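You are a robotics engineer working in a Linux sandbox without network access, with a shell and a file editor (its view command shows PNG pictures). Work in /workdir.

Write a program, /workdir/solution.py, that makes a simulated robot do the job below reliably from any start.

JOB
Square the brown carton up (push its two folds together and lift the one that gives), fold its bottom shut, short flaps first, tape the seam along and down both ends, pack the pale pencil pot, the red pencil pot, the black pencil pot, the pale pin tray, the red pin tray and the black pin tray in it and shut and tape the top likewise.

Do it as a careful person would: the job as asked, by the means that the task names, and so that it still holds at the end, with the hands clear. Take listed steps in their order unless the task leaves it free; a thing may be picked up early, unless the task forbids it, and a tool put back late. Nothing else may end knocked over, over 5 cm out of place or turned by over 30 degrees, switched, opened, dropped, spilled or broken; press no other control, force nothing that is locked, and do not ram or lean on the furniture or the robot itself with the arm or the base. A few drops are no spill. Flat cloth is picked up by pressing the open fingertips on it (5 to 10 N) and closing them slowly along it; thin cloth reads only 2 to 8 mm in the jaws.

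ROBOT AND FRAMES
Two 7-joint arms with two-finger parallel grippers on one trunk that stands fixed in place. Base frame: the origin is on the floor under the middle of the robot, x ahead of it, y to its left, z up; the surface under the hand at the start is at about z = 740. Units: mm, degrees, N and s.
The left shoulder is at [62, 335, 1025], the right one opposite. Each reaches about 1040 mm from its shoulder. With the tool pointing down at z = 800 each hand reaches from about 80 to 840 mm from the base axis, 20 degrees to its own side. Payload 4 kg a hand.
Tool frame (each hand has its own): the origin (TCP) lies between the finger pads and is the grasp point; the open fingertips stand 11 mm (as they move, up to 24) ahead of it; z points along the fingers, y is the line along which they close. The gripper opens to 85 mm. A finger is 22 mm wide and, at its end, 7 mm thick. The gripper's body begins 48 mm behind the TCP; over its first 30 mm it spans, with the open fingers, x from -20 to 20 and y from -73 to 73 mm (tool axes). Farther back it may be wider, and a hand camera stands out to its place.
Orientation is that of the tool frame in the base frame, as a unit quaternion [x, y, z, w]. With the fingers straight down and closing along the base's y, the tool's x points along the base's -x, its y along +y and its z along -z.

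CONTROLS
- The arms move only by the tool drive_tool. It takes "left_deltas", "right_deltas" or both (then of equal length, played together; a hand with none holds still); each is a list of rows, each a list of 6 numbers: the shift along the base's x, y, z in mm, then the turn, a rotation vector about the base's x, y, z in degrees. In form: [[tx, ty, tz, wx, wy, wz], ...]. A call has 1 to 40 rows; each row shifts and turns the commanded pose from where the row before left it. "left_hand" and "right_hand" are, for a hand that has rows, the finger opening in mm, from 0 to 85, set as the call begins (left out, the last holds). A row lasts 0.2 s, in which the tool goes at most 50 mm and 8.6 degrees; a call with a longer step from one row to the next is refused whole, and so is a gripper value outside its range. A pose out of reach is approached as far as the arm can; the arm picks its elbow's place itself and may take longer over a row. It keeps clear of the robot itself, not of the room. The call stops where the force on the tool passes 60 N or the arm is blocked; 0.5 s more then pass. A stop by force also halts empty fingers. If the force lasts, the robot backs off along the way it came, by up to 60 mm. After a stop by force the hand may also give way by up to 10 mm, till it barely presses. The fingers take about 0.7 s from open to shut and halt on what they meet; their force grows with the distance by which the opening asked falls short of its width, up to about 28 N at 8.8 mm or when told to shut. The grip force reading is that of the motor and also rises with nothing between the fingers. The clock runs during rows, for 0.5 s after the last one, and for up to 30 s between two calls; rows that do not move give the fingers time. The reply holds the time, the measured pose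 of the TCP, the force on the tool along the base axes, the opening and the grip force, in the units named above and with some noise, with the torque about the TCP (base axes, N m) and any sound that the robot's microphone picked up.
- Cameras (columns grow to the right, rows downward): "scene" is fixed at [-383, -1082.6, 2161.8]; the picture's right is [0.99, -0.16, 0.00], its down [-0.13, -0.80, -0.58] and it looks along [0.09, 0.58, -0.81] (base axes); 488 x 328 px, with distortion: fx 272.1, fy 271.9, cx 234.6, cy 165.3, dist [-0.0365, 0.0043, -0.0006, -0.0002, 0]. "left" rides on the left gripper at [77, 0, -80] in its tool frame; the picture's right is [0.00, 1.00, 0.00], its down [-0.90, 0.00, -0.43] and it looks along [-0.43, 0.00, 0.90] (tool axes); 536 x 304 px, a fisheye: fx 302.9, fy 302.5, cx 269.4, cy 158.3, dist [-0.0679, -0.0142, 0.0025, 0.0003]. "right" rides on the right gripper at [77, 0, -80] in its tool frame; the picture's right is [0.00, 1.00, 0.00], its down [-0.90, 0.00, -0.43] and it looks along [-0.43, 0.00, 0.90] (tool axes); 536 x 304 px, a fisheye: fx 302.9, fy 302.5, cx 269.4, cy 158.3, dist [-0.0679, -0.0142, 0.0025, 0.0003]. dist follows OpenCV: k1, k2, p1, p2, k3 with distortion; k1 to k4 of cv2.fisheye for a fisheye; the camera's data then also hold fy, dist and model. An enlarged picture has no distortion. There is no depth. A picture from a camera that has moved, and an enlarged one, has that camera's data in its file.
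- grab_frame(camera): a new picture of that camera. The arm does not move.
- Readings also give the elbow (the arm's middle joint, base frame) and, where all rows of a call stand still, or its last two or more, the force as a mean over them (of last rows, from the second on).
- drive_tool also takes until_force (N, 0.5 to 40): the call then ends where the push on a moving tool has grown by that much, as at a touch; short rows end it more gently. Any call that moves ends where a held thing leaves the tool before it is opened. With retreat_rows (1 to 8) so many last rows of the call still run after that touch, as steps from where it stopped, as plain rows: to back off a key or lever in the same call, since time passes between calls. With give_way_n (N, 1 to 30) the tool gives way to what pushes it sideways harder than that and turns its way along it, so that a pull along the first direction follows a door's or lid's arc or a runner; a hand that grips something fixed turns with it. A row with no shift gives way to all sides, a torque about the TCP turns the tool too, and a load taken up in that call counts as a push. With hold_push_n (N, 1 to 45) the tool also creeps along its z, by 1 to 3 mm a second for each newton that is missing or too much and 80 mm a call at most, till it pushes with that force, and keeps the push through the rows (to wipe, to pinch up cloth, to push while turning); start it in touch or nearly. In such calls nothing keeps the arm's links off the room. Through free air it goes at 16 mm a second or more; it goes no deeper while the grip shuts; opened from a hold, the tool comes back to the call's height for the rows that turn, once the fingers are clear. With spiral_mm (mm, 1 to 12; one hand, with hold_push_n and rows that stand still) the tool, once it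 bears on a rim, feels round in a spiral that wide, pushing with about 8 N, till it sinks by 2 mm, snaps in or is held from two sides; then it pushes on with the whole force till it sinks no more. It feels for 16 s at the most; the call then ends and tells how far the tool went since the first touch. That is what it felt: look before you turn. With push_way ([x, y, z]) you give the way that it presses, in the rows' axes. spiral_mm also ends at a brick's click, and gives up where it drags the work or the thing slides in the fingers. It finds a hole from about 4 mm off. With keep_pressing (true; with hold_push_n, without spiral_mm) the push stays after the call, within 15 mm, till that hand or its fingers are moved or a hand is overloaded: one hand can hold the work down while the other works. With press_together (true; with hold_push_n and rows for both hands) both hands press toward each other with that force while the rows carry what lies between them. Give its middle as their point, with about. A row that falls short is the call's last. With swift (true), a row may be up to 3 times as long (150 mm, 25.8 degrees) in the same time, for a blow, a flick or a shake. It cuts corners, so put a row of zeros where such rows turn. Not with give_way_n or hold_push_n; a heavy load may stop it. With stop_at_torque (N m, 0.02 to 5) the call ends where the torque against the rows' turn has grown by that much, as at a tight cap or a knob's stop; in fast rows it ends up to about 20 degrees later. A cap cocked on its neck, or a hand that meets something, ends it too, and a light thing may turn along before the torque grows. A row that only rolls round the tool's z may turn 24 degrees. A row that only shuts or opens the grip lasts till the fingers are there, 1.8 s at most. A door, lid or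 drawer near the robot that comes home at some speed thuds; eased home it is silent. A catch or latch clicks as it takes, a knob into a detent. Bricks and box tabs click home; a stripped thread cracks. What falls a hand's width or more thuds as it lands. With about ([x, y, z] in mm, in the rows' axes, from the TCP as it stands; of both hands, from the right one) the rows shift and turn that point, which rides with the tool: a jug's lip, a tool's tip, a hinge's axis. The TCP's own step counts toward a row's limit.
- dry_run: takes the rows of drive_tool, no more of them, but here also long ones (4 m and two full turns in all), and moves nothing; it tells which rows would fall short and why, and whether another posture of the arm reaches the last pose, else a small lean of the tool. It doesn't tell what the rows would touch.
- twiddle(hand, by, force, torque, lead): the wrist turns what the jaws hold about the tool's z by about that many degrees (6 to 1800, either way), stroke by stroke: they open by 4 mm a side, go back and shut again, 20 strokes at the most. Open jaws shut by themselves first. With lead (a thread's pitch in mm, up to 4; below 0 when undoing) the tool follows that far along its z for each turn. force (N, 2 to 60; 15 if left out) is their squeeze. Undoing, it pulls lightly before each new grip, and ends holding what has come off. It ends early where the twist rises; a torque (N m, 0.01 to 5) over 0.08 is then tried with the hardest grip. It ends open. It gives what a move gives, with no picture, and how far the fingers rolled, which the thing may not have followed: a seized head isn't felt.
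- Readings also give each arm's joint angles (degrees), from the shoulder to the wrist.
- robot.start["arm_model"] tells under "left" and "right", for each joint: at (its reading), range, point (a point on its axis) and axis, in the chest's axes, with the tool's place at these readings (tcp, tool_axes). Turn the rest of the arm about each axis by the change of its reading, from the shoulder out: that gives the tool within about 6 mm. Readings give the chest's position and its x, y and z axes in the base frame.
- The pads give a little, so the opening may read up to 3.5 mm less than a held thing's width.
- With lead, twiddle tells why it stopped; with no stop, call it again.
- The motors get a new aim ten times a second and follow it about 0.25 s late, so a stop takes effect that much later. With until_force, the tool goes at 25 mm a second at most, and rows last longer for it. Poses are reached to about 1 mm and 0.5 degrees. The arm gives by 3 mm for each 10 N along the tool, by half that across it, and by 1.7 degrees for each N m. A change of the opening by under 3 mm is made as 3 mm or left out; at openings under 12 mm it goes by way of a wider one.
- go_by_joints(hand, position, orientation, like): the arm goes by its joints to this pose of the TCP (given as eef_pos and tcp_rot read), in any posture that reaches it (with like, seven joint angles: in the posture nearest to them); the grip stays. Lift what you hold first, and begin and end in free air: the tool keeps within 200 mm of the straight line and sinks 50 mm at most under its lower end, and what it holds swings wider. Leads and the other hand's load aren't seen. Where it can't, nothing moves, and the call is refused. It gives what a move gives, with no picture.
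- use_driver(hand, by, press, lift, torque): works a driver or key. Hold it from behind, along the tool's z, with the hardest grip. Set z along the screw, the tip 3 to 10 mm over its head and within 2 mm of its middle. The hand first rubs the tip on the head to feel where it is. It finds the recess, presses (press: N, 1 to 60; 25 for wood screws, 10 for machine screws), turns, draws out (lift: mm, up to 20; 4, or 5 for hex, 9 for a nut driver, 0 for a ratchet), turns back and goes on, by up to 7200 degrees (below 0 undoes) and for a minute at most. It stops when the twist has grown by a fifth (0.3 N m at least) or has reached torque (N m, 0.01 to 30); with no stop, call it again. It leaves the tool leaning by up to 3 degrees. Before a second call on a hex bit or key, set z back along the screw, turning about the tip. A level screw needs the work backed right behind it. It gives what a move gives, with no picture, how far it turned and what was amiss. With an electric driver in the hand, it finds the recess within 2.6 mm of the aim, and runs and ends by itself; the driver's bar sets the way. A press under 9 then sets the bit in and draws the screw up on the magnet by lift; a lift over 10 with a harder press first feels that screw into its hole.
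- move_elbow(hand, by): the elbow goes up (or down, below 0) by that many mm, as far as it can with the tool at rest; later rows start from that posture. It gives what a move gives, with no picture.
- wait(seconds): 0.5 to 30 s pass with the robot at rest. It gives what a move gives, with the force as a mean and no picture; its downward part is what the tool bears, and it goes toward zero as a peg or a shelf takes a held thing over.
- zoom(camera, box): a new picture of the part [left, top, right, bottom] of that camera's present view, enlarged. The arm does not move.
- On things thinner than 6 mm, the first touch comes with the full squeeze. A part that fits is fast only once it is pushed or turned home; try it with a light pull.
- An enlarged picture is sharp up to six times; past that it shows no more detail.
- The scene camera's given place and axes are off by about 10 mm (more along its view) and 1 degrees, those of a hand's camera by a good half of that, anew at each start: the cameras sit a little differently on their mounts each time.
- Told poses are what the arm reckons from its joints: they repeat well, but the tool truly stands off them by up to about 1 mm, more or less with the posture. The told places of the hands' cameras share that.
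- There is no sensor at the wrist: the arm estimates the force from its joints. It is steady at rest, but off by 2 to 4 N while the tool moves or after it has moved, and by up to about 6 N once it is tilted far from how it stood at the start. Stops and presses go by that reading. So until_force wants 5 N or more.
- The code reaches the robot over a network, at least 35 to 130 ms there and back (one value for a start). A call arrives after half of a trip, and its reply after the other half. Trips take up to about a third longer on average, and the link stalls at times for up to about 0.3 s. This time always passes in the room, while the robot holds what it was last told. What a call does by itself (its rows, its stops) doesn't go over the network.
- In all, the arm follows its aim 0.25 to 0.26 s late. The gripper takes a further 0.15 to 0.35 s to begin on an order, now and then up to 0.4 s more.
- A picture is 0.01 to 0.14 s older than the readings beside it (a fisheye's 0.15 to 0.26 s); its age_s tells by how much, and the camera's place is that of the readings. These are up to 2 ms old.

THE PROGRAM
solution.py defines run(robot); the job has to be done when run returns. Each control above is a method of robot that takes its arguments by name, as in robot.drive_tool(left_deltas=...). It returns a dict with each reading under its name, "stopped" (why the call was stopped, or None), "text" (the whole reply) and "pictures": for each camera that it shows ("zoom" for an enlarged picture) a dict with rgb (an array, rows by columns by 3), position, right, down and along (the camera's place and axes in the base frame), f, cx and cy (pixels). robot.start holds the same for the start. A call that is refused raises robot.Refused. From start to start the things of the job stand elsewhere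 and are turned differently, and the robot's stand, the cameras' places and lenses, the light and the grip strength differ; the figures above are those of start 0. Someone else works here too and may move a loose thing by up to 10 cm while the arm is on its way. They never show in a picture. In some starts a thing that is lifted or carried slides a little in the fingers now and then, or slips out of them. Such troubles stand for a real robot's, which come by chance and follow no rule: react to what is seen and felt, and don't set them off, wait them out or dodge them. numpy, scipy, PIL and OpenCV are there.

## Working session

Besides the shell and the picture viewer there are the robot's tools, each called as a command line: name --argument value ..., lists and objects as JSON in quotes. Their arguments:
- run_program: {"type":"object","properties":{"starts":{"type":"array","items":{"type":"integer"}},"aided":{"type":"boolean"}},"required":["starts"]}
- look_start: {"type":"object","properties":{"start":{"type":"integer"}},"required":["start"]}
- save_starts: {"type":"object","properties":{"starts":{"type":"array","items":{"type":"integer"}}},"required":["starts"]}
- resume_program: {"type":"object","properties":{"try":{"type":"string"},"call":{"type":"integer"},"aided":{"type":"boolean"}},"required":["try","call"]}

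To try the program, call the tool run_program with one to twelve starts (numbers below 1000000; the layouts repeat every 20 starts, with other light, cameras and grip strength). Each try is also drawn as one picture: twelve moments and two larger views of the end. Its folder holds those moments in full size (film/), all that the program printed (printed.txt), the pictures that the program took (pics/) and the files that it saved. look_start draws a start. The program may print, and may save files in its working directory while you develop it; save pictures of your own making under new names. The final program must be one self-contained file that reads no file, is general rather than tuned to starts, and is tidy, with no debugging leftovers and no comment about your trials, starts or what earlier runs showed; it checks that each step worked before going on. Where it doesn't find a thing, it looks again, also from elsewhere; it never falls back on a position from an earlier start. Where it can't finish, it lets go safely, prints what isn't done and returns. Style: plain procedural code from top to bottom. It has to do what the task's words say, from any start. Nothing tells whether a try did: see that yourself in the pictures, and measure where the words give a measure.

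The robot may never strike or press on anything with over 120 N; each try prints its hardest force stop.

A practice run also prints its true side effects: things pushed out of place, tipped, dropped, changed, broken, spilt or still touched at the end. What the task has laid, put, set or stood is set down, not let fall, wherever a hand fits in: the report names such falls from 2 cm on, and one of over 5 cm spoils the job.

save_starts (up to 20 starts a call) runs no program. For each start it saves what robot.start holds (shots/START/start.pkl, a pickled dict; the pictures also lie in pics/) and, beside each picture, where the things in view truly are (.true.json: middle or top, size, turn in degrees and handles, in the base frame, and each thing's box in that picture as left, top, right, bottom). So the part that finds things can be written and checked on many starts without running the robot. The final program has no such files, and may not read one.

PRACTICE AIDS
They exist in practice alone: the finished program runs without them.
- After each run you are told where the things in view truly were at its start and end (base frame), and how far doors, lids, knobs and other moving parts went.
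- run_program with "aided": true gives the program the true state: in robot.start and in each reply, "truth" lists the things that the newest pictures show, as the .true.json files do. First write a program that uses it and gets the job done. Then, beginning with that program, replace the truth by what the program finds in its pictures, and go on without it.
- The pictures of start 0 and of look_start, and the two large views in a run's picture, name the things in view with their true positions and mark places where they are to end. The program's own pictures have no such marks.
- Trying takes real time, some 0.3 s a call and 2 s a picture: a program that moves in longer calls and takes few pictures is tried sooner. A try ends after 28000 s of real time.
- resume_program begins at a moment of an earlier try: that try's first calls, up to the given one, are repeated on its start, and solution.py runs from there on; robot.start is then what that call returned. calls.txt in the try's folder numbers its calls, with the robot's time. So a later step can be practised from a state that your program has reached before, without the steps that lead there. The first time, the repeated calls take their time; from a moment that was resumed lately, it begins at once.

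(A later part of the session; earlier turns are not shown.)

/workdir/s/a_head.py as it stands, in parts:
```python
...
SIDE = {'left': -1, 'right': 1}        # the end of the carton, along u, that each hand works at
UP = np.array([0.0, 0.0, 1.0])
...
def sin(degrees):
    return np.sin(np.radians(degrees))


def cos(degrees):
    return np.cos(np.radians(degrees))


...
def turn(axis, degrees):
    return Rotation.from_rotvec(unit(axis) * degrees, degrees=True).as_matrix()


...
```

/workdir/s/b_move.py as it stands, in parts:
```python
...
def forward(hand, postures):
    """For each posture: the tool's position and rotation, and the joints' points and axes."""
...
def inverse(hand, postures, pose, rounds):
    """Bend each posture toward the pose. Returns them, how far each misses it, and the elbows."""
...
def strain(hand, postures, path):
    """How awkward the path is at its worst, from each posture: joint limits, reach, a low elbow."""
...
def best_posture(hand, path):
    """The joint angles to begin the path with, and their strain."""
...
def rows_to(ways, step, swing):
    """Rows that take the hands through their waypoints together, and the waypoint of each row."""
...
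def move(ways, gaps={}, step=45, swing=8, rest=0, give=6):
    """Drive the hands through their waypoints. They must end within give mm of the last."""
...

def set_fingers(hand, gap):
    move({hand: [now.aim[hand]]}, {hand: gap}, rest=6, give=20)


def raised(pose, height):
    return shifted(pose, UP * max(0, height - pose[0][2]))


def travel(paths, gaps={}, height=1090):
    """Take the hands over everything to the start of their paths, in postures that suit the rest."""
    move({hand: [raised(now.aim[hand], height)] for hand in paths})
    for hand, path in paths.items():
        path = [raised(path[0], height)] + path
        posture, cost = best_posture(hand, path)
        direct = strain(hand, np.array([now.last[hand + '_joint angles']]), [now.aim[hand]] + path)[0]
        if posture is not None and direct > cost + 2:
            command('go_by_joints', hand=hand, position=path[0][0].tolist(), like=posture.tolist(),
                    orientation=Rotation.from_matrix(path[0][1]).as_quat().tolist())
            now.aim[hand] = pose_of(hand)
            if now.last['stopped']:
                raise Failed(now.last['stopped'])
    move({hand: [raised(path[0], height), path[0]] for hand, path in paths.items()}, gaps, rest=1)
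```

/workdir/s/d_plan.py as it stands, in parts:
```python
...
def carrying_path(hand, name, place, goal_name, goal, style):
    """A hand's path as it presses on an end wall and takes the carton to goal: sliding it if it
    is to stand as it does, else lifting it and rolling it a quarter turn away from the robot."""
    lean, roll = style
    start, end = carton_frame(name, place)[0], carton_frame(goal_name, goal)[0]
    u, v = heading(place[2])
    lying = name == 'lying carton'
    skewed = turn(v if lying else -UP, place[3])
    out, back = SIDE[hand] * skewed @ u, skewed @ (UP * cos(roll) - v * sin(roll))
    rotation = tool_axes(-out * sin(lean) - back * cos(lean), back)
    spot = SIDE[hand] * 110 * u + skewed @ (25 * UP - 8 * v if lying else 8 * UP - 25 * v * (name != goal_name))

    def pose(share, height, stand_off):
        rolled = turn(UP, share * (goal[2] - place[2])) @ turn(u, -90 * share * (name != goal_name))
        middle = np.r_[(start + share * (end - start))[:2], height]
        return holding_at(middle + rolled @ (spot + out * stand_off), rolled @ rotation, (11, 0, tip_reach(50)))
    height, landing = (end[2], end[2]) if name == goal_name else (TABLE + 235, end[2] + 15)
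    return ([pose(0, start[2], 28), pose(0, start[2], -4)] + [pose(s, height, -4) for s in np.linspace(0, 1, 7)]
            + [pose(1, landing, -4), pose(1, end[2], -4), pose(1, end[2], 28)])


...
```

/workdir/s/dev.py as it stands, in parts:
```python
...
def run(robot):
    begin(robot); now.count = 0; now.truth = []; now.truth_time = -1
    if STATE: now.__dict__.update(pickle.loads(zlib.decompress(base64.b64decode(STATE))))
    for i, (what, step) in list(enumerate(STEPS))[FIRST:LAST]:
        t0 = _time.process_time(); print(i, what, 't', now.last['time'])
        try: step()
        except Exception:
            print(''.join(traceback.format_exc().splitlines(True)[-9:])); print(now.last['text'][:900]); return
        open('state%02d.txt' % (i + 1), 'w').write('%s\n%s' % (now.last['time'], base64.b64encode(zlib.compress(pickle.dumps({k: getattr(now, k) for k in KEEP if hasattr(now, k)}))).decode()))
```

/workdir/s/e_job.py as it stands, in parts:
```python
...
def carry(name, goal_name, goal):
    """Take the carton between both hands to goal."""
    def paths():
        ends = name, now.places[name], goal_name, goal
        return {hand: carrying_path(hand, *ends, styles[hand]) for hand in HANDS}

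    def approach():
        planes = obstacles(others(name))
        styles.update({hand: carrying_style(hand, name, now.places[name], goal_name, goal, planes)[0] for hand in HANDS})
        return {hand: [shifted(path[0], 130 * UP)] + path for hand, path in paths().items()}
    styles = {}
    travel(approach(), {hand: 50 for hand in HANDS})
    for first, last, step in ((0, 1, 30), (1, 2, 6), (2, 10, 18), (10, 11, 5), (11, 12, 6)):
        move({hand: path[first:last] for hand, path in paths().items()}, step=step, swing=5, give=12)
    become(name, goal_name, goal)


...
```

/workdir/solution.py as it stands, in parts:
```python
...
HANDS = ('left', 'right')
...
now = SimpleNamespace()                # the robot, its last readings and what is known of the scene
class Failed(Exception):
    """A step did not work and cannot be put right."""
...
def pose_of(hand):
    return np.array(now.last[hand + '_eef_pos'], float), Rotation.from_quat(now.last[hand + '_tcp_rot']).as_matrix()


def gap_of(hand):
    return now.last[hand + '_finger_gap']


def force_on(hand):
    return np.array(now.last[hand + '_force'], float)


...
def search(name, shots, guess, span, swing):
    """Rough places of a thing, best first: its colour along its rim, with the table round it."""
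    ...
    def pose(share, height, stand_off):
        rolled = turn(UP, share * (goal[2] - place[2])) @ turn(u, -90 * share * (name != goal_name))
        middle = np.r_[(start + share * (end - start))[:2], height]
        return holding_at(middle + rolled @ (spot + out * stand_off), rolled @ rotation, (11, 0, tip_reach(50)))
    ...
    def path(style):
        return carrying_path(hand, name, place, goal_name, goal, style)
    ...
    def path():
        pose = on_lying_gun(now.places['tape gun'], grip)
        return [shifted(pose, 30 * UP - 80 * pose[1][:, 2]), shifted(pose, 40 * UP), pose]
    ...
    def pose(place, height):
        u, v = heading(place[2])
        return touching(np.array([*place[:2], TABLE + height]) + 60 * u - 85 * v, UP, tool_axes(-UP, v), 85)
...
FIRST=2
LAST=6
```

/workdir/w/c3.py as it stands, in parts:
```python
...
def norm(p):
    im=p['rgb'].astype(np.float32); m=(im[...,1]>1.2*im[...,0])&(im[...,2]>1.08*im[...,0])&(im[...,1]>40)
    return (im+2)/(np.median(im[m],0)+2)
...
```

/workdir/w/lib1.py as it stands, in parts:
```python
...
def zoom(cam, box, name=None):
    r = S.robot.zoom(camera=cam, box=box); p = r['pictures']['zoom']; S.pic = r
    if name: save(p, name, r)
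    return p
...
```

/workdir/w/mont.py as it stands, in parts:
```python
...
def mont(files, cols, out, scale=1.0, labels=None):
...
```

```bash
cd /workdir; cat w/lib1.py | cut -c1-200; grep -n "def snap" -A14 w/lib0.py; grep -n "def state" -A8 w/lib0.py; grep -n "def truth" -A5 w/lib0.py
```

```text
import numpy as np, cv2, pickle, json
from scipy.spatial.transform import Rotation as Rot
np.set_printoptions(precision=1, suppress=True, linewidth=200)
HANDS = ('left','right')
class S: pass
def init(robot):
    S.robot = robot; S.last = robot.start; S.n = 0
    S.cmd = {h: pose(h) for h in HANDS}
def unit(v):
    v = np.array(v, float); return v/np.linalg.norm(v)
def frame(z, y):
    z = unit(z); y = np.array(y, float); y = unit(y - z*(y@z)); return np.column_stack([np.cross(y, z), y, z])
def frame_zx(z, x):
    z = unit(z); x = np.array(x, float); x = unit(x - z*(x@z)); return np.column_stack([x, np.cross(z, x), z])
def rv(axis, deg): return Rot.from_rotvec(unit(axis)*np.radians(deg)).as_matrix()
def sind(a): return np.sin(np.radians(a))
def cosd(a): return np.cos(np.radians(a))
UP = np.array([0,0,1.]); DOWN = frame([0,0,-1],[0,1,0])
def pose(h): return np.array(S.last[h+'_eef_pos'], float), Rot.from_quat(S.last[h+'_tcp_rot']).as_matrix()
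def force(h): return np.array(S.last[h+'_force'], float)
def show(tag='', hands=HANDS):
    r = S.last
    print(tag, 't', r['time'], 'stopped', r['stopped'])
    for h in hands:
        print('   ', h[0], r[h+'_eef_pos'], 'err', pose(h)[0]-S.cmd[h][0], '%.1f'%np.degrees(Rot.from_matrix(pose(h)[1]@S.cmd[h][1].T).magnitude()), 'F', r[h+'_force'], 'gap', r[h+'_finger_gap'], r[h+
def rows_for(ways, step=45., ang=8.):
    """ways: hand -> list of poses (equal lengths). Returns rows."""
    cur = dict(S.cmd); rows = {h: [] for h in ways}
    for i in range(len(next(iter(ways.values())))):
        d = {}
        for h in ways:
            p, R = ways[h][i]
            d[h] = np.r_[np.array(p,float)-cur[h][0], Rot.from_matrix(R@cur[h][1].T).as_rotvec(degrees=True)]
            cur[h] = (np.array(p,float), R)
        n = int(max(1, max(max(np.ceil(np.linalg.norm(x[:3])/step), np.ceil(np.linalg.norm(x[3:])/ang)) for x in d.values())))
        for h in ways: rows[h] += [[float(v) for v in d[h]/n]]*n
    return rows, cur
def go(left=None, right=None, lg=None, rg=None, step=45., ang=8., hold=0, **kw):
    ways = {h: (w if isinstance(w, list) else [w]) for h, w in (('left',left),('right',right)) if w is not None}
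    for h, g in (('left',lg),('right',rg)):
        if g is not None and h not in ways: ways[h] = [S.cmd[h]]*(len(next(iter(ways.values()))) if ways else 1)
    rows, cur = rows_for(ways, step, ang)
    for h in rows: rows[h] += [[0.]*6]*hold
    n = len(next(iter(rows.values())))
    for i in range(0, n, 40):
        a = {h+'_deltas': rows[h][i:i+40] for h in rows}
        if lg is not None: a['left_hand'] = lg
        if rg is not None: a['right_hand'] = rg
        S.last = S.robot.drive_tool(**a, **kw)
        if S.last['stopped']: break
    for h in ways:
        S.cmd[h] = pose(h) if (S.last['stopped'] or kw) else cur[h]
    return S.last
def sync():
    S.cmd = {h: pose(h) for h in HANDS}
def wait(s): S.last = S.robot.wait(seconds=s); return S.last
def save(p, name, r=None):
    pickle.dump((p, r and {k:v for k,v in r.items() if k!='pictures'}), open(name+'.pkl','wb')); cv2.imwrite(name+'.png', p['rgb'][:,:,::-1])
def grab(cam, name=None):
    r = S.robot.grab_frame(camera=cam); p = r['pictures'][cam]; S.pic = r
    if name: save(p, name, r)
    return p
def zoom(cam, box, name=None):
    r = S.robot.zoom(camera=cam, box=box); p = r['pictures']['zoom']; S.pic = r
    if name: save(p, name, r)
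    return p
CAM_P = np.array([77.,0,-80]); CAM_R = np.array([[0,1,0],[-0.9027,0,-0.4302],[-0.4302,0,0.9027]]).T
def cam_pose(eye, target, up=(0,0,1)):
    al = unit(np.array(target,float)-eye); up = np.array(up,float)
    dn = unit(up - al*(up@al))
    C = np.column_stack([np.cross(dn, al), dn, al]); R = C@CAM_R.T
    return np.array(eye,float) - R@CAM_P, R
def zoom_at(cam, X, half, name=None):
    if cam == 'scene':
        if not hasattr(S,'scene'): S.scene = S.robot.start['pictures'].get('scene') or grab('scene')
        p = S.scene; d = np.array(X,float)-p['position']; x,y,z = d@p['right'], d@p['down'], d@p['along']
        u, v = p['cx']+p['f']*x/z, p['cy']+p['f']*y/z; H, W = 328, 488; f = p['f']
    else:
        P, R = pose(cam); d = (R@CAM_R).T@(np.array(X,float)-P-R@CAM_P); x,y,z = d
        rr = np.hypot(x,y); th = np.arctan2(rr,z); td = th*(1-0.068*th**2-0.014*th**4); f = 302.9
        u, v = 269+f*td*x/rr, 158+f*td*y/rr; H, W = 304, 536
    h = half*f/np.linalg.norm(d)
    return zoom(cam, [int(max(0,u-h)),int(max(0,v-h)),int(min(W,u+h)),int(min(H,v+h))], name)
def truth(r=None):
    r = r or S.last
    return {t['name'].replace('brown carton ','').replace('brown carton','carton'): t for t in r.get('truth', [])}
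def state(tag='', r=None):
    t = truth(r)
    s = ' '.join(f"{n.replace(' flap','').replace('bottom','B').replace('top','T').replace(' wall','W').replace(' ','')}={v['now']:.1f}" for n, v in sorted(t.items()) if 'now' in v)
    for n in ('carton','red tape gun'):
        if n in t: s += f" | {n} {t[n]['centre']} y{t[n]['yaw']} t{t[n]['tilt']}"
    print(tag, s)
def snap(tag, X, half=260):
    S.n += 1; zoom_at('scene', X, half, f's{S.n:02d}_{tag}'); state(tag, S.pic)
def go2(**kw):
    """go, and go on after a 'left the tool' stop"""
    for _ in range(3):
        r = go(**kw)
        if not (r['stopped'] and 'left the tool' in r['stopped']): return r
        for h in HANDS:
            if isinstance(kw.get(h), list): kw[h] = kw[h][-1:]
    return r
def heard(): return [l[7:] for l in S.last['text'].split('\n') if l.startswith('heard')]
```

```bash
cd /workdir; cat >> s/dev.py <<'E'
import sys as _sys
_command = command
def command(control, **arguments):
    stopped = _command(control, **arguments)
    f = _sys._getframe(1)
    while f.f_code.co_name in ('move', 'set_fingers', 'roll', 'command', 'travel'): f = f.f_back
    T = {t['name'].replace('brown carton ', '').replace('brown carton', 'carton'): t for t in now.last.get('truth', [])}
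    s = '%.1f %s:%d' % (now.last['time'], f.f_code.co_name, f.f_lineno - f.f_code.co_firstlineno)
    for h in HANDS:
        if h + '_deltas' in arguments or arguments.get('hand') == h: s += ' %s%s F%s g%.0f' % (h[0].upper(), pose_of(h)[0].round().astype(int), force_on(h).round().astype(int), gap_of(h))
    s += ' |' + ' '.join(f"{n.split()[0][0]}{n.split()[1][0]}={v['now']:.0f}" for n, v in sorted(T.items(), key=lambda e: e[0].split()[1:2]) if 'now' in v and n not in ('back wall', 'right wall'))
    for n in ('carton', now.held and now.held.replace('tape gun', 'red tape gun')):
        if n in T: s += ' %s y%.0f t%.0f' % (np.round(T[n]['centre']).astype(int), T[n]['yaw'], T[n]['tilt'])
    s += ''.join(' ' + l for l in now.last['text'].split('\n') if l.startswith('heard')) + (' STOP ' + stopped[:60] if stopped else '')
    open('trace.txt', 'a').write(' '.join(s.split()) + '\n')
    if f.f_code.co_name in SNAP:
        X = next((np.r_[p[:2], 860] for n, p in now.places.items() if 'carton' in n)); p = now.scene
        d = X - p['position']; x, y, z = d @ p['right'], d @ p['down'], d @ p['along']; u, v = p['cx'] + p['f'] * x / z, p['cy'] + p['f'] * y / z; h = 260 * p['f'] / np.linalg.norm(d)
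        r = now.robot.zoom(camera='scene', box=[int(u - h), int(v - h), int(u + h), int(v + h)])
        cv2.imwrite('z%06.1f.png' % now.last['time'], r['pictures']['zoom']['rgb'][:, :, ::-1])
    return stopped
E
sed -i 's/    begin(robot); now.count = 0;/    begin(robot); now.scene = SNAP and robot.grab_frame(camera="scene")["pictures"]["scene"]; now.count = 0;/' s/dev.py
cat > w/mk.py <<'E'
import sys,glob,re,os
# [SNAP=fn,fn] mk.py LAST            : from the start up to step LAST
# mk.py LAST RUN FIRST  : resume from the state that RUN saved before step FIRST
src=''.join(open(f'/workdir/s/{f}.py').read() for f in ('a_head','b_move','c_see','d_plan','e_job','dev'))
last=int(sys.argv[1]); state='';first=0
if len(sys.argv)>2:
    d=glob.glob(f'/workdir/runs/{sys.argv[2]}*')[0]; first=int(sys.argv[3]); t,state=open(f'{d}/state{first:02d}.txt').read().split('\n')
    print(d,'time',t); L=open(d+'/calls.txt').read().splitlines()
    print('\n'.join(l[:110] for l in L if re.search(r'\b%s\b'%re.escape(t),l[:40])))
snap=[s for s in os.environ.get('SNAP','').split(',') if s]
open('/workdir/solution.py','w').write(src+f'\nSTATE={state!r}\nFIRST={first}\nLAST={last}\nSNAP={snap!r}\n')
compile(open('/workdir/solution.py').read(),'s','exec')
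E
cat > w/z.py <<'E'
import sys,glob,os
sys.path.insert(0,'/workdir/w'); from mont import mont
import cv2
run=os.environ.get('RUN') and glob.glob('/workdir/runs/'+os.environ['RUN']+'*')[0] or sorted(glob.glob('/workdir/runs/*'))[-1]
fs=sorted(glob.glob(run+'/z*.png'))
if len(sys.argv)>2: fs=[f for f in fs if float(sys.argv[1])<=float(f[-10:-4])<=float(sys.argv[2])]
cols=4 if len(fs)<=12 else 5
mont([cv2.resize(cv2.imread(f),(1400//cols,)*2,interpolation=cv2.INTER_AREA) for f in fs],cols,'/workdir/w/m.png',1,[f[-10:-4] for f in fs])
E
cat > w/tr.sh <<'E'
#!/bin/bash
f=$(ls -d /workdir/runs/* | tail -1); [ -n "$RUN" ] && f=$(ls -d /workdir/runs/$RUN*)
awk -v a=${1:-0} -v b=${2:-99999} '$1>=a && $1<=b' $f/trace.txt | cut -c1-${3:-200}
E
chmod +x w/tr.sh
SNAP=carry python3 w/mk.py 4 037 3
```

```text
/workdir/runs/037_start3 time 86.9
37 86.9 s drive_tool
```

resume_program --try "037_start3" --call 37 --aided true

```text
start 3: the program ran to its end; ended at 138 s after 25 calls; force stops 0; side effects: none; picture: runs/038_start3/film.png
truly, at the start (base frame, mm): brown carton middle [373.0, -155.0, 742.0], turned -90.0 degrees; pale pencil pot middle [572.0, 179.0, 775.0], turned -32.0 degrees; brown carton inside top [331.0, -155.0, 823.0], turned -90.0 degrees; red pencil pot middle [383.0, 103.0, 775.0], turned -168.0 degrees; black pencil pot middle [235.0, 185.0, 775.0], turned 3.0 degrees; pale pin tray middle [545.0, -47.0, 757.0], turned -80.0 degrees; red pin tray middle [345.0, 256.0, 757.0], turned 152.0 degrees; black pin tray middle [581.0, 64.0, 757.0], turned 144.0 degrees; leaflet middle [707.0, -235.0, 873.0], turned -90.0 degrees; brown carton front top flap middle [462.0, -155.0, 742.0], turned to 0.0 degrees (shut 90.0,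 open 0.0); brown carton left top flap middle [458.0, -125.0, 748.0], turned to 0.0 degrees (shut 90.0, open 0.0); brown carton back top flap middle [462.0, -315.0, 751.0], turned to 0.0 degrees (shut 90.0, open 0.0); brown carton left wall middle [373.0, -125.0, 748.0], turned to 2.0 degrees (shut 90.0, open 0.0); brown carton back wall middle [373.0, -315.0, 751.0], turned to 178.0 degrees (shut 90.0, open 0.0); brown carton left bottom flap middle [288.0, -125.0, 748.0], turned to 0.0 degrees (shut 90.0, open 0.0); brown carton front bottom flap middle [284.0, -155.0, 742.0], turned to 0.0 degrees (shut 90.0, open 0.0)
truly, at the end (base frame, mm): brown carton middle [358.0, -309.0, 869.0], turned -60.0 degrees; pale pencil pot middle [572.0, 179.0, 775.0], turned -32.0 degrees; brown carton inside top [428.0, -268.0, 911.0], turned -60.0 degrees; red pencil pot middle [383.0, 103.0, 775.0], turned -168.0 degrees; black pencil pot middle [235.0, 185.0, 775.0], turned 3.0 degrees; pale pin tray middle [545.0, -47.0, 757.0], turned -80.0 degrees; red pin tray middle [345.0, 256.0, 757.0], turned 152.0 degrees; black pin tray middle [581.0, 64.0, 757.0], turned 144.0 degrees; brown carton left bottom flap middle [383.0, -204.0, 954.0], turned to 0.8 degrees (shut 90.0, open 0.0); brown carton right bottom flap middle [495.0, -397.0, 954.0], turned to 0.0 degrees (shut 90.0, open 0.0); brown carton front bottom flap middle [358.0, -309.0, 958.0], turned to 0.0 degrees (shut 90.0, open 0.0); brown carton left wall middle [383.0, -203.0, 869.0], turned to 65.6 degrees (shut 90.0, open 0.0); brown carton back bottom flap middle [520.0, -291.0, 958.0], turned to 0.0 degrees (shut 90.0, open 0.0); brown carton right wall middle [495.0, -397.0, 869.0], turned to 65.6 degrees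 (shut 90.0, open 0.0); brown carton back wall middle [520.0, -291.0, 869.0], turned to 114.4 degrees (shut 90.0, open 0.0); brown carton left top flap middle [383.0, -203.0, 784.0], turned to 0.0 degrees (shut 90.0, open 0.0)
truly, parts that move: brown carton front top flap turns from 90 (shut) to 0 (open) degrees: 0 at the start, 0 to 0 on the way, 0 at the end; brown carton left top flap turns from 90 (shut) to 0 (open) degrees: 0 at the start, 0 to 0 on the way, 0 at the end; brown carton back top flap turns from 90 (shut) to 0 (open) degrees: 0 at the start, 0 to 0 on the way, 0 at the end; brown carton left wall turns from 90 (shut) to 0 (open) degrees: 2 at the start, 2 to 134 on the way, 65.6 at the end; brown carton back wall turns from 90 (shut) to 0 (open) degrees: 178 at the start, 46 to 178 on the way, 114.4 at the end; brown carton left bottom flap turns from 90 (shut) to 0 (open) degrees: 0 at the start, 0 to 0.8 on the way, 0.8 at the end; brown carton front bottom flap turns from 90 (shut) to 0 (open) degrees: 0 at the start, 0 to 0 on the way, 0 at the end; brown carton right wall turns from 90 (shut) to 0 (open) degrees: 2 at the start, 2 to 134 on the way, 65.6 at the end
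3 stand it bottom up t 86.9
  137 inverted carton [ 441 -300  -60   25    2    2   -1    1   -1    1    1    0] 0.95 err [ 2.5 -0.2  0. ] lb=1 rb=0 fb=0 bb=0 lt=0 lw=66
```

```bash
cd /workdir; w/tr.sh; python3 w/z.py
```

```text
94.8 carry:11 L[ 312 -89 1108] F[-1 -1 -1] g85 R[ 308 -412 1106] F[ 2 -2 -2] g85 |bb=0 rb=-0 lb=0 bt=0 lt=0 rt=-0 lw=76
103.9 carry:11 R[ 358 -419 1090] F[ 1 -3 -6] g85 |bb=0 rb=-0 lb=0 bt=0 rt=-0 lw=76 [ 375 -233 742] y-91 t0
108.1 carry:11 L[368 -98 989] F[-3 -1 -2] g50 R[ 359 -419 963] F[ 2 -2 -4] g50 |rb=-0 bb=0 lb=0 rt=-0 bt=0 lw=76 [ 375 -233 742] y-91 t0
110.0 carry:13 L[368 -97 859] F[-1 -2 -1] g50 R[ 358 -418 833] F[ 2 -2 -6] g50 |rb=-0 lb=0 bb=0 lt=0 rt=-0 lw=76 [ 375 -233 742] y-91 t0
113.5 carry:13 L[ 369 -123 852] F[-2 10 2] g51 R[ 359 -392 840] F[ 1 -13 -4] g51 |rb=-0 lb=0 bb=0 lt=0 rt=-0 lw=73 [ 376 -232 746] y-91 t2
122.1 carry:13 L[ 425 -171 924] F[-2 -1 -3] g48 R[ 507 -424 932] F[ 0 -3 -4] g48 |rb=0 lb=0 bb=0 lt=0 rt=-0 lw=68 [ 357 -307 871] y-63 t84 STOP stopped in row 37 (right hand): the held thing left the 
123.4 carry:13 L[ 427 -173 893] F[-3 0 -2] g51 R[ 506 -422 900] F[ 1 -4 -1] g51 |rb=0 lb=1 bb=0 rt=-0 lt=0 lw=67 [ 359 -309 869] y-61 t90
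125.0 carry:13 L[ 427 -173 878] F[-1 -1 -1] g50 R[ 506 -421 884] F[ 1 -3 0] g50 |rb=0 lb=1 bb=0 rt=-0 lt=0 lw=66 [ 358 -309 869] y-60 t90
127.0 carry:13 L[ 424 -141 878] F[-2 -2 -2] g50 R[ 508 -453 884] F[ 1 -2 -1] g50 |rb=0 lb=1 bb=0 rt=-0 lt=0 lw=66 [ 358 -309 869] y-60 t90
129.1 shoot_from:2 L[ 425 -142 1090] F[-2 -2 -1] g50 R[ 508 -452 1091] F[ 0 -3 -2] g50 |rb=0 lb=1 bb=0 fb=0 rt=-0 lw=66 [ 358 -309 869] y-60 t90
132.1 shoot_from:2 R[ 434 -473 1106] F[ 0 -2 -3] g50 |lb=1 rb=0 bb=0 fb=0 lt=0 lw=66 [ 358 -309 869] y-60 t90
136.3 shoot_from:2 L[ 325 -170 1107] F[-2 -1 0] g85 R[ 436 -473 1106] F[ 1 -2 -3] g85 |lb=1 rb=0 fb=0 bb=0 lt=0 lw=66 [ 358 -309 869] y-60 t90
137.3 shoot_from:5 L[ 325 -170 1107] F[-2 -1 0] g85 R[ 436 -473 1106] F[ 1 -2 -3] g85 |lb=1 rb=0 fb=0 bb=0 lt=0 lw=66 [ 358 -309 869] y-60 t90
```

View /workdir/w/m.png

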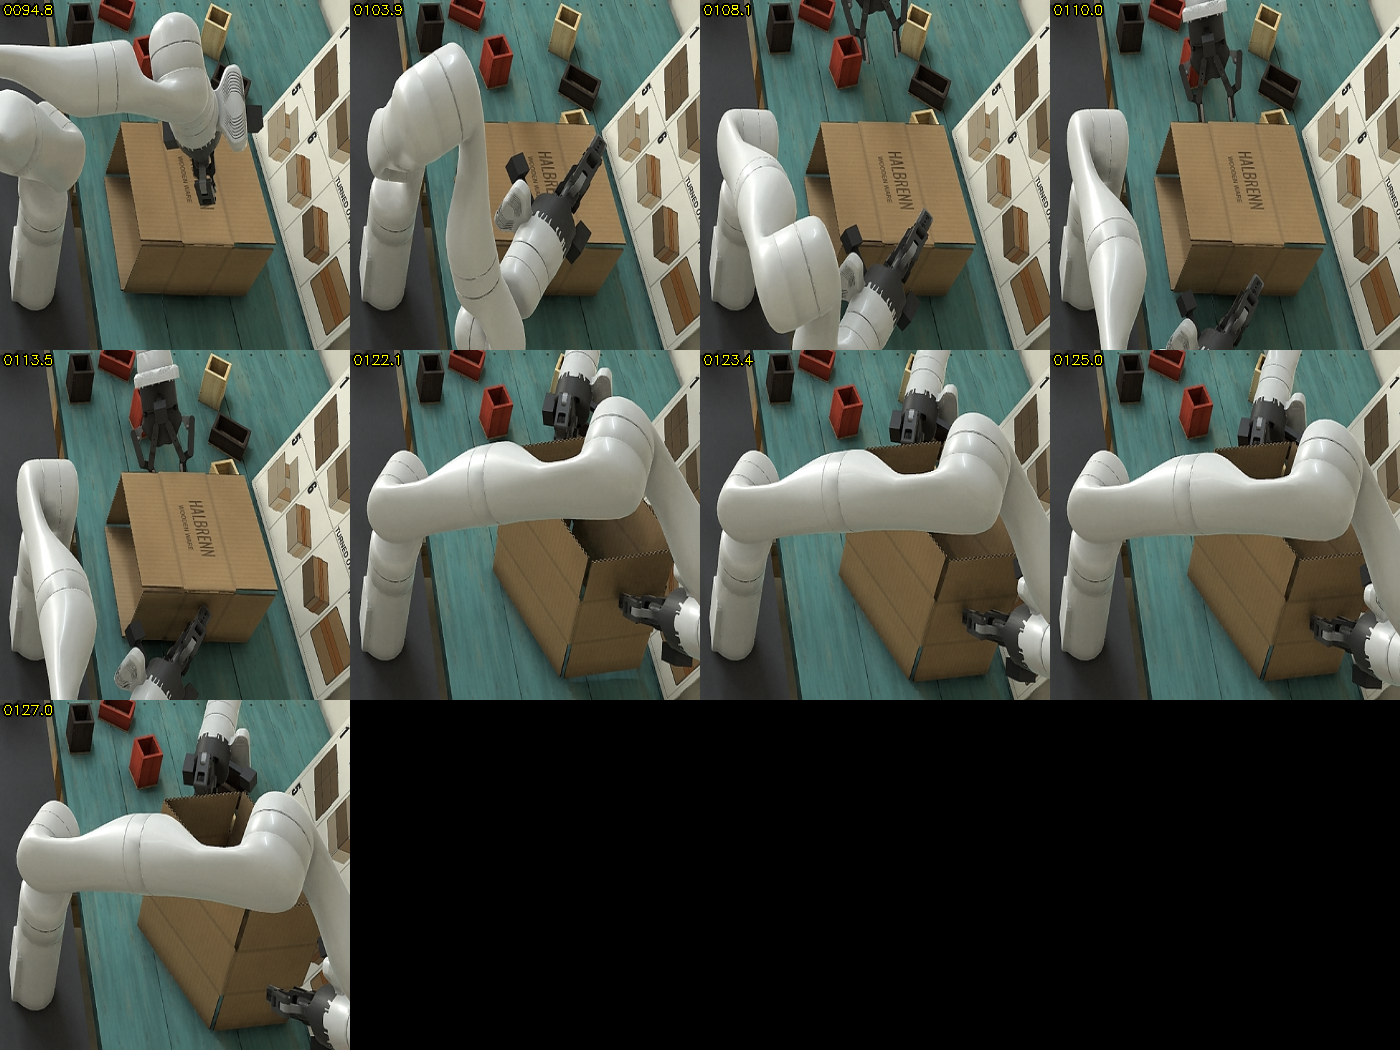

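```bash
cd /workdir; python3 - <<'E'
p='s/d_plan.py'; s=open(p).read()
s=s.replace("""    lying = name == 'lying carton'
    skewed = turn(v if lying else -UP, place[3])
    out, back = SIDE[hand] * skewed @ u, skewed @ (UP * cos(roll) - v * sin(roll))
""","""    out, back = SIDE[hand] * u, UP * cos(roll) - v * sin(roll)
""").replace("spot = SIDE[hand] * 110 * u + skewed @ (25 * UP - 8 * v if lying else 8 * UP - 25 * v * (name != goal_name))",
"spot = 110 * out + (25 * UP - 8 * v if name == 'lying carton' else 8 * UP - 25 * v * (name != goal_name))")
open(p,'w').write(s)
E
SNAP=fold_flaps,fold_long python3 w/mk.py 6 037 3
```

```text
/workdir/runs/037_start3 time 86.9
37 86.9 s drive_tool
```

resume_program --try "037_start3" --call 37 --aided true

```text
start 3: the program ran to its end; ended at 134 s after 12 calls; force stops 0; side effects: none; picture: runs/039_start3/film.png
truly, at the start (base frame, mm): brown carton middle [373.0, -155.0, 742.0], turned -90.0 degrees; pale pencil pot middle [572.0, 179.0, 775.0], turned -32.0 degrees; brown carton inside top [331.0, -155.0, 823.0], turned -90.0 degrees; red pencil pot middle [383.0, 103.0, 775.0], turned -168.0 degrees; black pencil pot middle [235.0, 185.0, 775.0], turned 3.0 degrees; pale pin tray middle [545.0, -47.0, 757.0], turned -80.0 degrees; red pin tray middle [345.0, 256.0, 757.0], turned 152.0 degrees; black pin tray middle [581.0, 64.0, 757.0], turned 144.0 degrees; leaflet middle [707.0, -235.0, 873.0], turned -90.0 degrees; brown carton front top flap middle [462.0, -155.0, 742.0], turned to 0.0 degrees (shut 90.0, open 0.0); brown carton left top flap middle [458.0, -125.0, 748.0], turned to 0.0 degrees (shut 90.0, open 0.0); brown carton back top flap middle [462.0, -315.0, 751.0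], turned to 0.0 degrees (shut 90.0, open 0.0); brown carton left wall middle [373.0, -125.0, 748.0], turned to 2.0 degrees (shut 90.0, open 0.0); brown carton back wall middle [373.0, -315.0, 751.0], turned to 178.0 degrees (shut 90.0, open 0.0); brown carton left bottom flap middle [288.0, -125.0, 748.0], turned to 0.0 degrees (shut 90.0, open 0.0); brown carton front bottom flap middle [284.0, -155.0, 742.0], turned to 0.0 degrees (shut 90.0, open 0.0)
truly, at the end (base frame, mm): pale pencil pot middle [572.0, 179.0, 775.0], turned -32.0 degrees; brown carton inside top [332.0, -145.0, 823.0], turned -87.0 degrees; red pencil pot middle [383.0, 103.0, 775.0], turned -168.0 degrees; black pencil pot middle [235.0, 185.0, 775.0], turned 3.0 degrees; pale pin tray middle [545.0, -47.0, 757.0], turned -80.0 degrees; red pin tray middle [345.0, 256.0, 757.0], turned 152.0 degrees; black pin tray middle [581.0, 64.0, 757.0], turned 144.0 degrees; brown carton back wall middle [381.0, -263.0, 850.0], turned to 139.4 degrees (shut 90.0, open 0.0); brown carton back top flap middle [470.0, -258.0, 849.0], turned to 1.6 degrees (shut 90.0, open 0.0); brown carton back bottom flap middle [292.0, -269.0, 850.0], turned to 0.0 degrees (shut 90.0, open 0.0); brown carton left top flap middle [455.0, -87.0, 797.0], turned to -0.3 degrees (shut 90.0, open 0.0); brown carton left wall middle [371.0, -92.0, 797.0], turned to 40.6 degrees (shut 90.0, open 0.0); red tape gun middle [392.0, -608.0, 769.0], turned 10.0 degrees; brown carton right wall middle [384.0, -314.0, 794.0], turned to 40.6 degrees (shut 90.0, open 0.0); brown carton right top flap middle [469.0, -309.0, 794.0], turned to -0.4 degrees (shut 90.0, open 0.0); brown carton left bottom flap middle [286.0, -97.0,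 797.0], turned to 0.0 degrees (shut 90.0, open 0.0)
truly, parts that move: brown carton front top flap turns from 90 (shut) to 0 (open) degrees: 0 at the start, 0 to 0.9 on the way, 0.9 at the end; brown carton left top flap turns from 90 (shut) to 0 (open) degrees: 0 at the start, -0.3 to 0 on the way, -0.3 at the end; brown carton back top flap turns from 90 (shut) to 0 (open) degrees: 0 at the start, 0 to 1.6 on the way, 1.6 at the end; brown carton left wall turns from 90 (shut) to 0 (open) degrees: 2 at the start, 2 to 87.3 on the way, 40.6 at the end; brown carton back wall turns from 90 (shut) to 0 (open) degrees: 178 at the start, 92.7 to 178 on the way, 139.4 at the end; brown carton left bottom flap turns from 90 (shut) to 0 (open) degrees: 0 at the start, 0 to 0 on the way, 0 at the end; brown carton front bottom flap turns from 90 (shut) to 0 (open) degrees: 0 at the start, 0 to 0.1 on the way, 0.1 at the end; brown carton back bottom flap turns from 90 (shut) to 0 (open) degrees: 0 at the start, 0 to 0 on the way, 0 at the end
3 stand it bottom up t 86.9
  File "solution.py", line 832, in shoot_from
    travel({hand: poses for hand, poses in views.items()}, {hand: 85 for hand in views})
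    ~~~~~~^^^^^^^^^^^^^^^^^^^^^^^^^^^^^^^^^^^^^^^^^^^^^^^^^^^^^^^^^^^^^^^^^^^^^^^^^^^^^^
  File "solution.py", line 264, in travel
    move({hand: [raised(now.aim[hand], height)] for hand in paths})
    ~~~~^^^^^^^^^^^^^^^^^^^^^^^^^^^^^^^^^^^^^^^^^^^^^^^^^^^^^^^^^^^
  File "solution.py", line 251, in move
    raise Failed(f'the {hand} hand did not get where it should')
<run_path>.Failed: the right hand did not get where it should

time: 133.6
left_eef_pos: [418.4, -174.3, 1090.3]
left_tcp_rot: [0.728, -0.248, -0.018, 0.638]
left_force: [-2.2, -1.4, -1.9]
left_wrist_torque: [-0.42, -0.05, 0.32]
left_finger_gap: 50.4
left_grasp_force: 0.1
left_joint angles: [12.3, 42.3, -21.5, 88.7, 104.9, -68.2, -126.5]
left_elbow: [336.0, 276.0, 1337.9]
right_eef_pos: [474.0, -494.3, 1068.0]
right_tcp_rot: [0.612, 0.675, 0.199, -0.361]
right_force: [0.9, -2.8, -0.8]
right_wrist_torque: [0.51, -0.03, -0.21]
right_finger_gap: 48.8
right_grasp_force: 0.1
right_joint angles: [-53.8, 53.9, -46.5, 48.3, 175.2, -117.7, -73.5]
right_elbow: [253.1, -606.2, 1276.0]
right hand out of reach, approached as far as the arm can: row 5 (row 5: joint 5, 6 at its end (1 is at the shoulder); short by 21.0 mm and 0.0 degrees)
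left joints allow a turn about the tool's z of: [340.0, -50.0]
right joints allow a turn about the tool's z of: [100.0, -240.0]
```

```bash
cd /workdir; w/tr.sh 108; python3 w/z.py
```

```text
112.3 carry:11 R[ 358 -414 1090] F[ 0 -2 -5] g85 |bb=0 rb=-0 lb=0 bt=0 lt=0 rt=-0 lw=76
114.1 carry:11 L[368 -90 978] F[-2 -4 -2] g50 R[ 359 -414 977] F[ 1 -2 -6] g50 |bb=0 rb=-0 lb=0 lt=0 bt=0 rt=-0 lw=76
115.9 carry:13 L[368 -90 848] F[-2 -3 -2] g50 R[ 359 -414 847] F[ 1 -2 -4] g50 |rb=-0 lb=0 bb=0 fb=0 lt=0 rt=-0 bt=0 lw=76
118.3 carry:13 L[ 368 -114 847] F[-1 12 0] g51 R[ 360 -388 847] F[ 1 -14 -2] g52 |rb=-0 lb=0 bb=0 fb=0 lt=0 rt=-0 bt=0 lw=87
120.2 carry:13 L[ 368 -116 913] F[-2 -3 -2] g50 R[ 360 -389 914] F[ 0 -1 -6] g49 |lb=0 rb=-0 bb=0 fb=0 lt=0 rt=-0 bt=0 lw=86 STOP stopped in row 5 (left hand): the held thing left the tool;
127.8 carry:13 L[ 425 -206 896] F[-1 -4 3] g50 R[ 469 -463 899] F[ 0 -2 -2] g49 |bb=0 bt=2 lt=-0 rt=-0 ft=1 lw=36
129.2 carry:13 L[ 424 -206 878] F[-3 -2 -2] g50 R[ 469 -464 883] F[ 0 -3 0] g49 |bb=0 bt=2 lt=-0 rt=-0 ft=1 lw=29
131.1 carry:13 L[ 419 -174 878] F[-2 -3 -3] g50 R[ 474 -496 883] F[ 0 -1 -1] g49 |bb=0 lb=0 bt=2 lt=-0 ft=1 rt=-0 lw=34
133.6 shoot_from:2 L[ 418 -174 1090] F[-2 -1 -2] g50 R[ 474 -494 1068] F[ 1 -3 -1] g49 |bb=0 lb=0 bt=2 lt=-0 rt=-0 lw=41Traceback (most recent call last):
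  File "/workdir/w/z.py", line 8, in <module>
    mont([cv2.resize(cv2.imread(f),(1400//cols,)*2,interpolation=cv2.INTER_AREA) for f in fs],cols,'/workdir/w/m.png',1,[f[-10:-4] for f in fs])
    ~~~~^^^^^^^^^^^^^^^^^^^^^^^^^^^^^^^^^^^^^^^^^^^^^^^^^^^^^^^^^^^^^^^^^^^^^^^^^^^^^^^^^^^^^^^^^^^^^^^^^^^^^^^^^^^^^^^^^^^^^^^^^^^^^^^^^^^^^^^^
  File "/workdir/w/mont.py", line 5, in mont
    h=max(i.shape[0] for i in ims); w=max(i.shape[1] for i in ims)
ValueError: max() iterable argument is empty
```

```bash
cd /workdir; python3 - <<'E'
p='s/b_move.py'; s=open(p).read()
s=s.replace('''def set_fingers(hand, gap):''','''def move_pressing(ways, force):
    """Drive both hands through their waypoints while they press on what is between them."""
    rows, _ = rows_to(ways, 25, 6)
    command('drive_tool', hold_push_n=force, press_together=True, **{hand + '_deltas': rows[hand] for hand in ways})
    now.aim.update({hand: pose_of(hand) for hand in ways})
    print(len(rows['left']), now.last['text'][:1500])


def set_fingers(hand, gap):''')
open(p,'w').write(s)
p='s/e_job.py'; s=open(p).read()
s=s.replace('''    for first, last, step in ((0, 1, 30), (1, 2, 6), (2, 10, 18), (10, 11, 5), (11, 12, 6)):
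        move({hand: path[first:last] for hand, path in paths().items()}, step=step, swing=5, give=12)
''','''    move({hand: path[:1] for hand, path in paths().items()}, step=30)
    move({hand: path[1:2] for hand, path in paths().items()}, step=6, give=12)
    move_pressing({hand: path[2:11] for hand, path in paths().items()}, 12)
    move({hand: path[11:] for hand, path in paths().items()}, step=6)
''')
open(p,'w').write(s)
E
SNAP=carry,move_pressing python3 w/mk.py 4 037 3
```

```text
/workdir/runs/037_start3 time 86.9
37 86.9 s drive_tool
```

resume_program --try "037_start3" --call 37 --aided true

```text
start 3: the program ran to its end; ended at 96 s after 4 calls; force stops 0; side effects: none; picture: runs/040_start3/film.png
truly, at the start (base frame, mm): brown carton middle [373.0, -155.0, 742.0], turned -90.0 degrees; pale pencil pot middle [572.0, 179.0, 775.0], turned -32.0 degrees; brown carton inside top [331.0, -155.0, 823.0], turned -90.0 degrees; red pencil pot middle [383.0, 103.0, 775.0], turned -168.0 degrees; black pencil pot middle [235.0, 185.0, 775.0], turned 3.0 degrees; pale pin tray middle [545.0, -47.0, 757.0], turned -80.0 degrees; red pin tray middle [345.0, 256.0, 757.0], turned 152.0 degrees; black pin tray middle [581.0, 64.0, 757.0], turned 144.0 degrees; leaflet middle [707.0, -235.0, 873.0], turned -90.0 degrees; brown carton front top flap middle [462.0, -155.0, 742.0], turned to 0.0 degrees (shut 90.0, open 0.0); brown carton left top flap middle [458.0, -125.0, 748.0], turned to 0.0 degrees (shut 90.0, open 0.0); brown carton back top flap middle [462.0, -315.0, 751.0], turned to 0.0 degrees (shut 90.0, open 0.0); brown carton left wall middle [373.0, -125.0, 748.0], turned to 2.0 degrees (shut 90.0, open 0.0); brown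 carton back wall middle [373.0, -315.0, 751.0], turned to 178.0 degrees (shut 90.0, open 0.0); brown carton left bottom flap middle [288.0, -125.0, 748.0], turned to 0.0 degrees (shut 90.0, open 0.0); brown carton front bottom flap middle [284.0, -155.0, 742.0], turned to 0.0 degrees (shut 90.0, open 0.0)
truly, at the end (base frame, mm): brown carton middle [375.0, -233.0, 742.0], turned -91.0 degrees; pale pencil pot middle [572.0, 179.0, 775.0], turned -32.0 degrees; red pencil pot middle [383.0, 103.0, 775.0], turned -168.0 degrees; black pencil pot middle [235.0, 185.0, 775.0], turned 3.0 degrees; pale pin tray middle [545.0, -47.0, 757.0], turned -80.0 degrees; red pin tray middle [345.0, 256.0, 757.0], turned 152.0 degrees; black pin tray middle [581.0, 64.0, 757.0], turned 144.0 degrees; brown carton back bottom flap middle [285.0, -271.0, 900.0], turned to 0.0 degrees (shut 90.0, open 0.0); brown carton back wall middle [374.0, -272.0, 900.0], turned to 104.5 degrees (shut 90.0, open 0.0); brown carton right bottom flap middle [288.0, -363.0, 821.0], turned to -0.0 degrees (shut 90.0, open 0.0); brown carton left bottom flap middle [291.0, -140.0, 822.0], turned to 0.0 degrees (shut 90.0, open 0.0); brown carton back top flap middle [463.0, -273.0, 900.0], turned to 0.0 degrees (shut 90.0, open 0.0); brown carton right wall middle [373.0, -364.0, 821.0], turned to 75.5 degrees (shut 90.0, open 0.0); brown carton left wall middle [376.0, -141.0, 822.0], turned to 75.5 degrees (shut 90.0, open 0.0); brown carton left top flap middle [460.0, -142.0, 822.0], turned to 0.0 degrees (shut 90.0, open 0.0); brown carton right top flap middle [458.0, -365.0, 821.0], turned to -0.0 degrees (shut 90.0, open 0.0)
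truly, parts that move: brown carton front top flap turns from 90 (shut) to 0 (open) degrees: 0 at the start, 0 to 0 on the way, 0 at the end; brown carton left top flap turns from 90 (shut) to 0 (open) degrees: 0 at the start, 0 to 0 on the way, 0 at the end; brown carton back top flap turns from 90 (shut) to 0 (open) degrees: 0 at the start, 0 to 0 on the way, 0 at the end; brown carton left wall turns from 90 (shut) to 0 (open) degrees: 2 at the start, 2 to 75.5 on the way, 75.5 at the end; brown carton back wall turns from 90 (shut) to 0 (open) degrees: 178 at the start, 104.5 to 178 on the way, 104.5 at the end; brown carton left bottom flap turns from 90 (shut) to 0 (open) degrees: 0 at the start, 0 to 0 on the way, 0 at the end; brown carton front bottom flap turns from 90 (shut) to 0 (open) degrees: 0 at the start, 0 to 0 on the way, 0 at the end; brown carton back bottom flap turns from 90 (shut) to 0 (open) degrees: 0 at the start, 0 to 0 on the way, 0 at the end
3 stand it bottom up t 86.9
  File "solution.py", line 203, in command
    now.last = getattr(now.robot, control)(**arguments)
               ~~~~~~~~~~~~~~~~~~~~~~~~~~~^^^^^^^^^^^^^
           ~~~~~~~~~~~~^^
Refused: it found no way there; nothing moved

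time: 95.6
left_eef_pos: [312.5, -89.3, 1107.6]
left_tcp_rot: [0.946, 0.047, 0.219, 0.234]
left_force: [-1.3, -1.3, -1.2]
left_mean force: [-1.26, -1.24, -1.3]
left_wrist_torque: [-0.1, -0.31, 0.34]
left_finger_gap: 85.1
left_grasp_force: 0.1
left_joint angles: [23.7, 3.8, -46.2, 104.3, 27.1, 41.4, -90.1]
left_elbow: [84.0, 327.1, 1444.9]
right_eef_pos: [307.6, -411.6, 1106.4]
right_tcp_rot: [0.945, -0.063, 0.221, -0.232]
right_force: [1.7, -1.4, -2.6]
right_mean force: [1.77, -1.45, -2.52]
right_wrist_torque: [0.46, -0.1, 0.06]
right_finger_gap: 85.1
right_grasp_force: 0.1
right_joint angles: [46.6, -46.8, 51.2, 116.6, 9.7, 67.7, -6.0]
right_elbow: [-143.1, -556.0, 1316.0]
left joints allow a turn about the tool's z of: [300.0, -80.0]
right joints allow a turn about the tool's z of: [230.0, -260.0]
chest position: [-0.1, 0.1, 1024.8]
chest axes: [[1.0, 0.0, 0.0], [0.0, 1.0, 0.0], [0.0,
```

```bash
cd /workdir; w/tr.sh 108; python3 w/z.py
```

```text
(no output)
```

```bash
cd /workdir; python3 - <<'E'
p='s/b_move.py'; s=open(p).read()
old=s[s.index("def travel("):]
new='''def change_posture(hand, pose, posture, splits=2):
    """Go to the pose by the joints; where no way is found, by way of a posture halfway there."""
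    try:
        stopped = command('go_by_joints', hand=hand, position=pose[0].tolist(), like=posture.tolist(),
                          orientation=Rotation.from_matrix(pose[1]).as_quat().tolist())
    except now.robot.Refused:
        if splits:
            halfway = (posture + np.array([now.last[hand + '_joint angles']])) / 2
            middle = (pose[0] + pose_of(hand)[0]) / 2 + 40 * UP, forward(hand, halfway)[1][0]
            change_posture(hand, middle, inverse(hand, halfway, middle, 20)[0][0], splits - 1)
            change_posture(hand, pose, posture, splits - 1)
        return
    now.aim[hand] = pose_of(hand)
    if stopped:
        raise Failed(stopped)


def travel(paths, gaps={}, height=1090):
    """Take the hands over everything to the start of their paths, in postures that suit the rest."""
    move({hand: [raised(now.aim[hand], height)] for hand in paths}, give=60)
    for hand, path in paths.items():
        path = [raised(path[0], height)] + path
        posture, cost = best_posture(hand, path)
        direct = strain(hand, np.array([now.last[hand + '_joint angles']]), [now.aim[hand]] + path)[0]
        if posture is not None and direct > cost + 2:
            change_posture(hand, path[0], posture)
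    move({hand: [raised(path[0], height), path[0]] for hand, path in paths.items()}, gaps, rest=1)
'''
s=s.replace(old,new)
open(p,'w').write(s)
E
SNAP=carry,move_pressing python3 w/mk.py 4 037 3
cat >> solution.py <<'E'
_run = run
def run(robot):
    _run(robot)
    p0 = pose_of('left')[0]
    command('drive_tool', left_deltas=[[0,40,20,0,0,0]]*30); print(pose_of('left')[0]-p0, [l for l in now.last['text'].split('\n') if 'reach' in l])
    command('drive_tool', left_deltas=[[0,-40,-20,0,0,0]]*3); print(pose_of('left')[0]-p0, [l for l in now.last['text'].split('\n') if 'reach' in l])
E
```

```text
/workdir/runs/037_start3 time 86.9
37 86.9 s drive_tool
```

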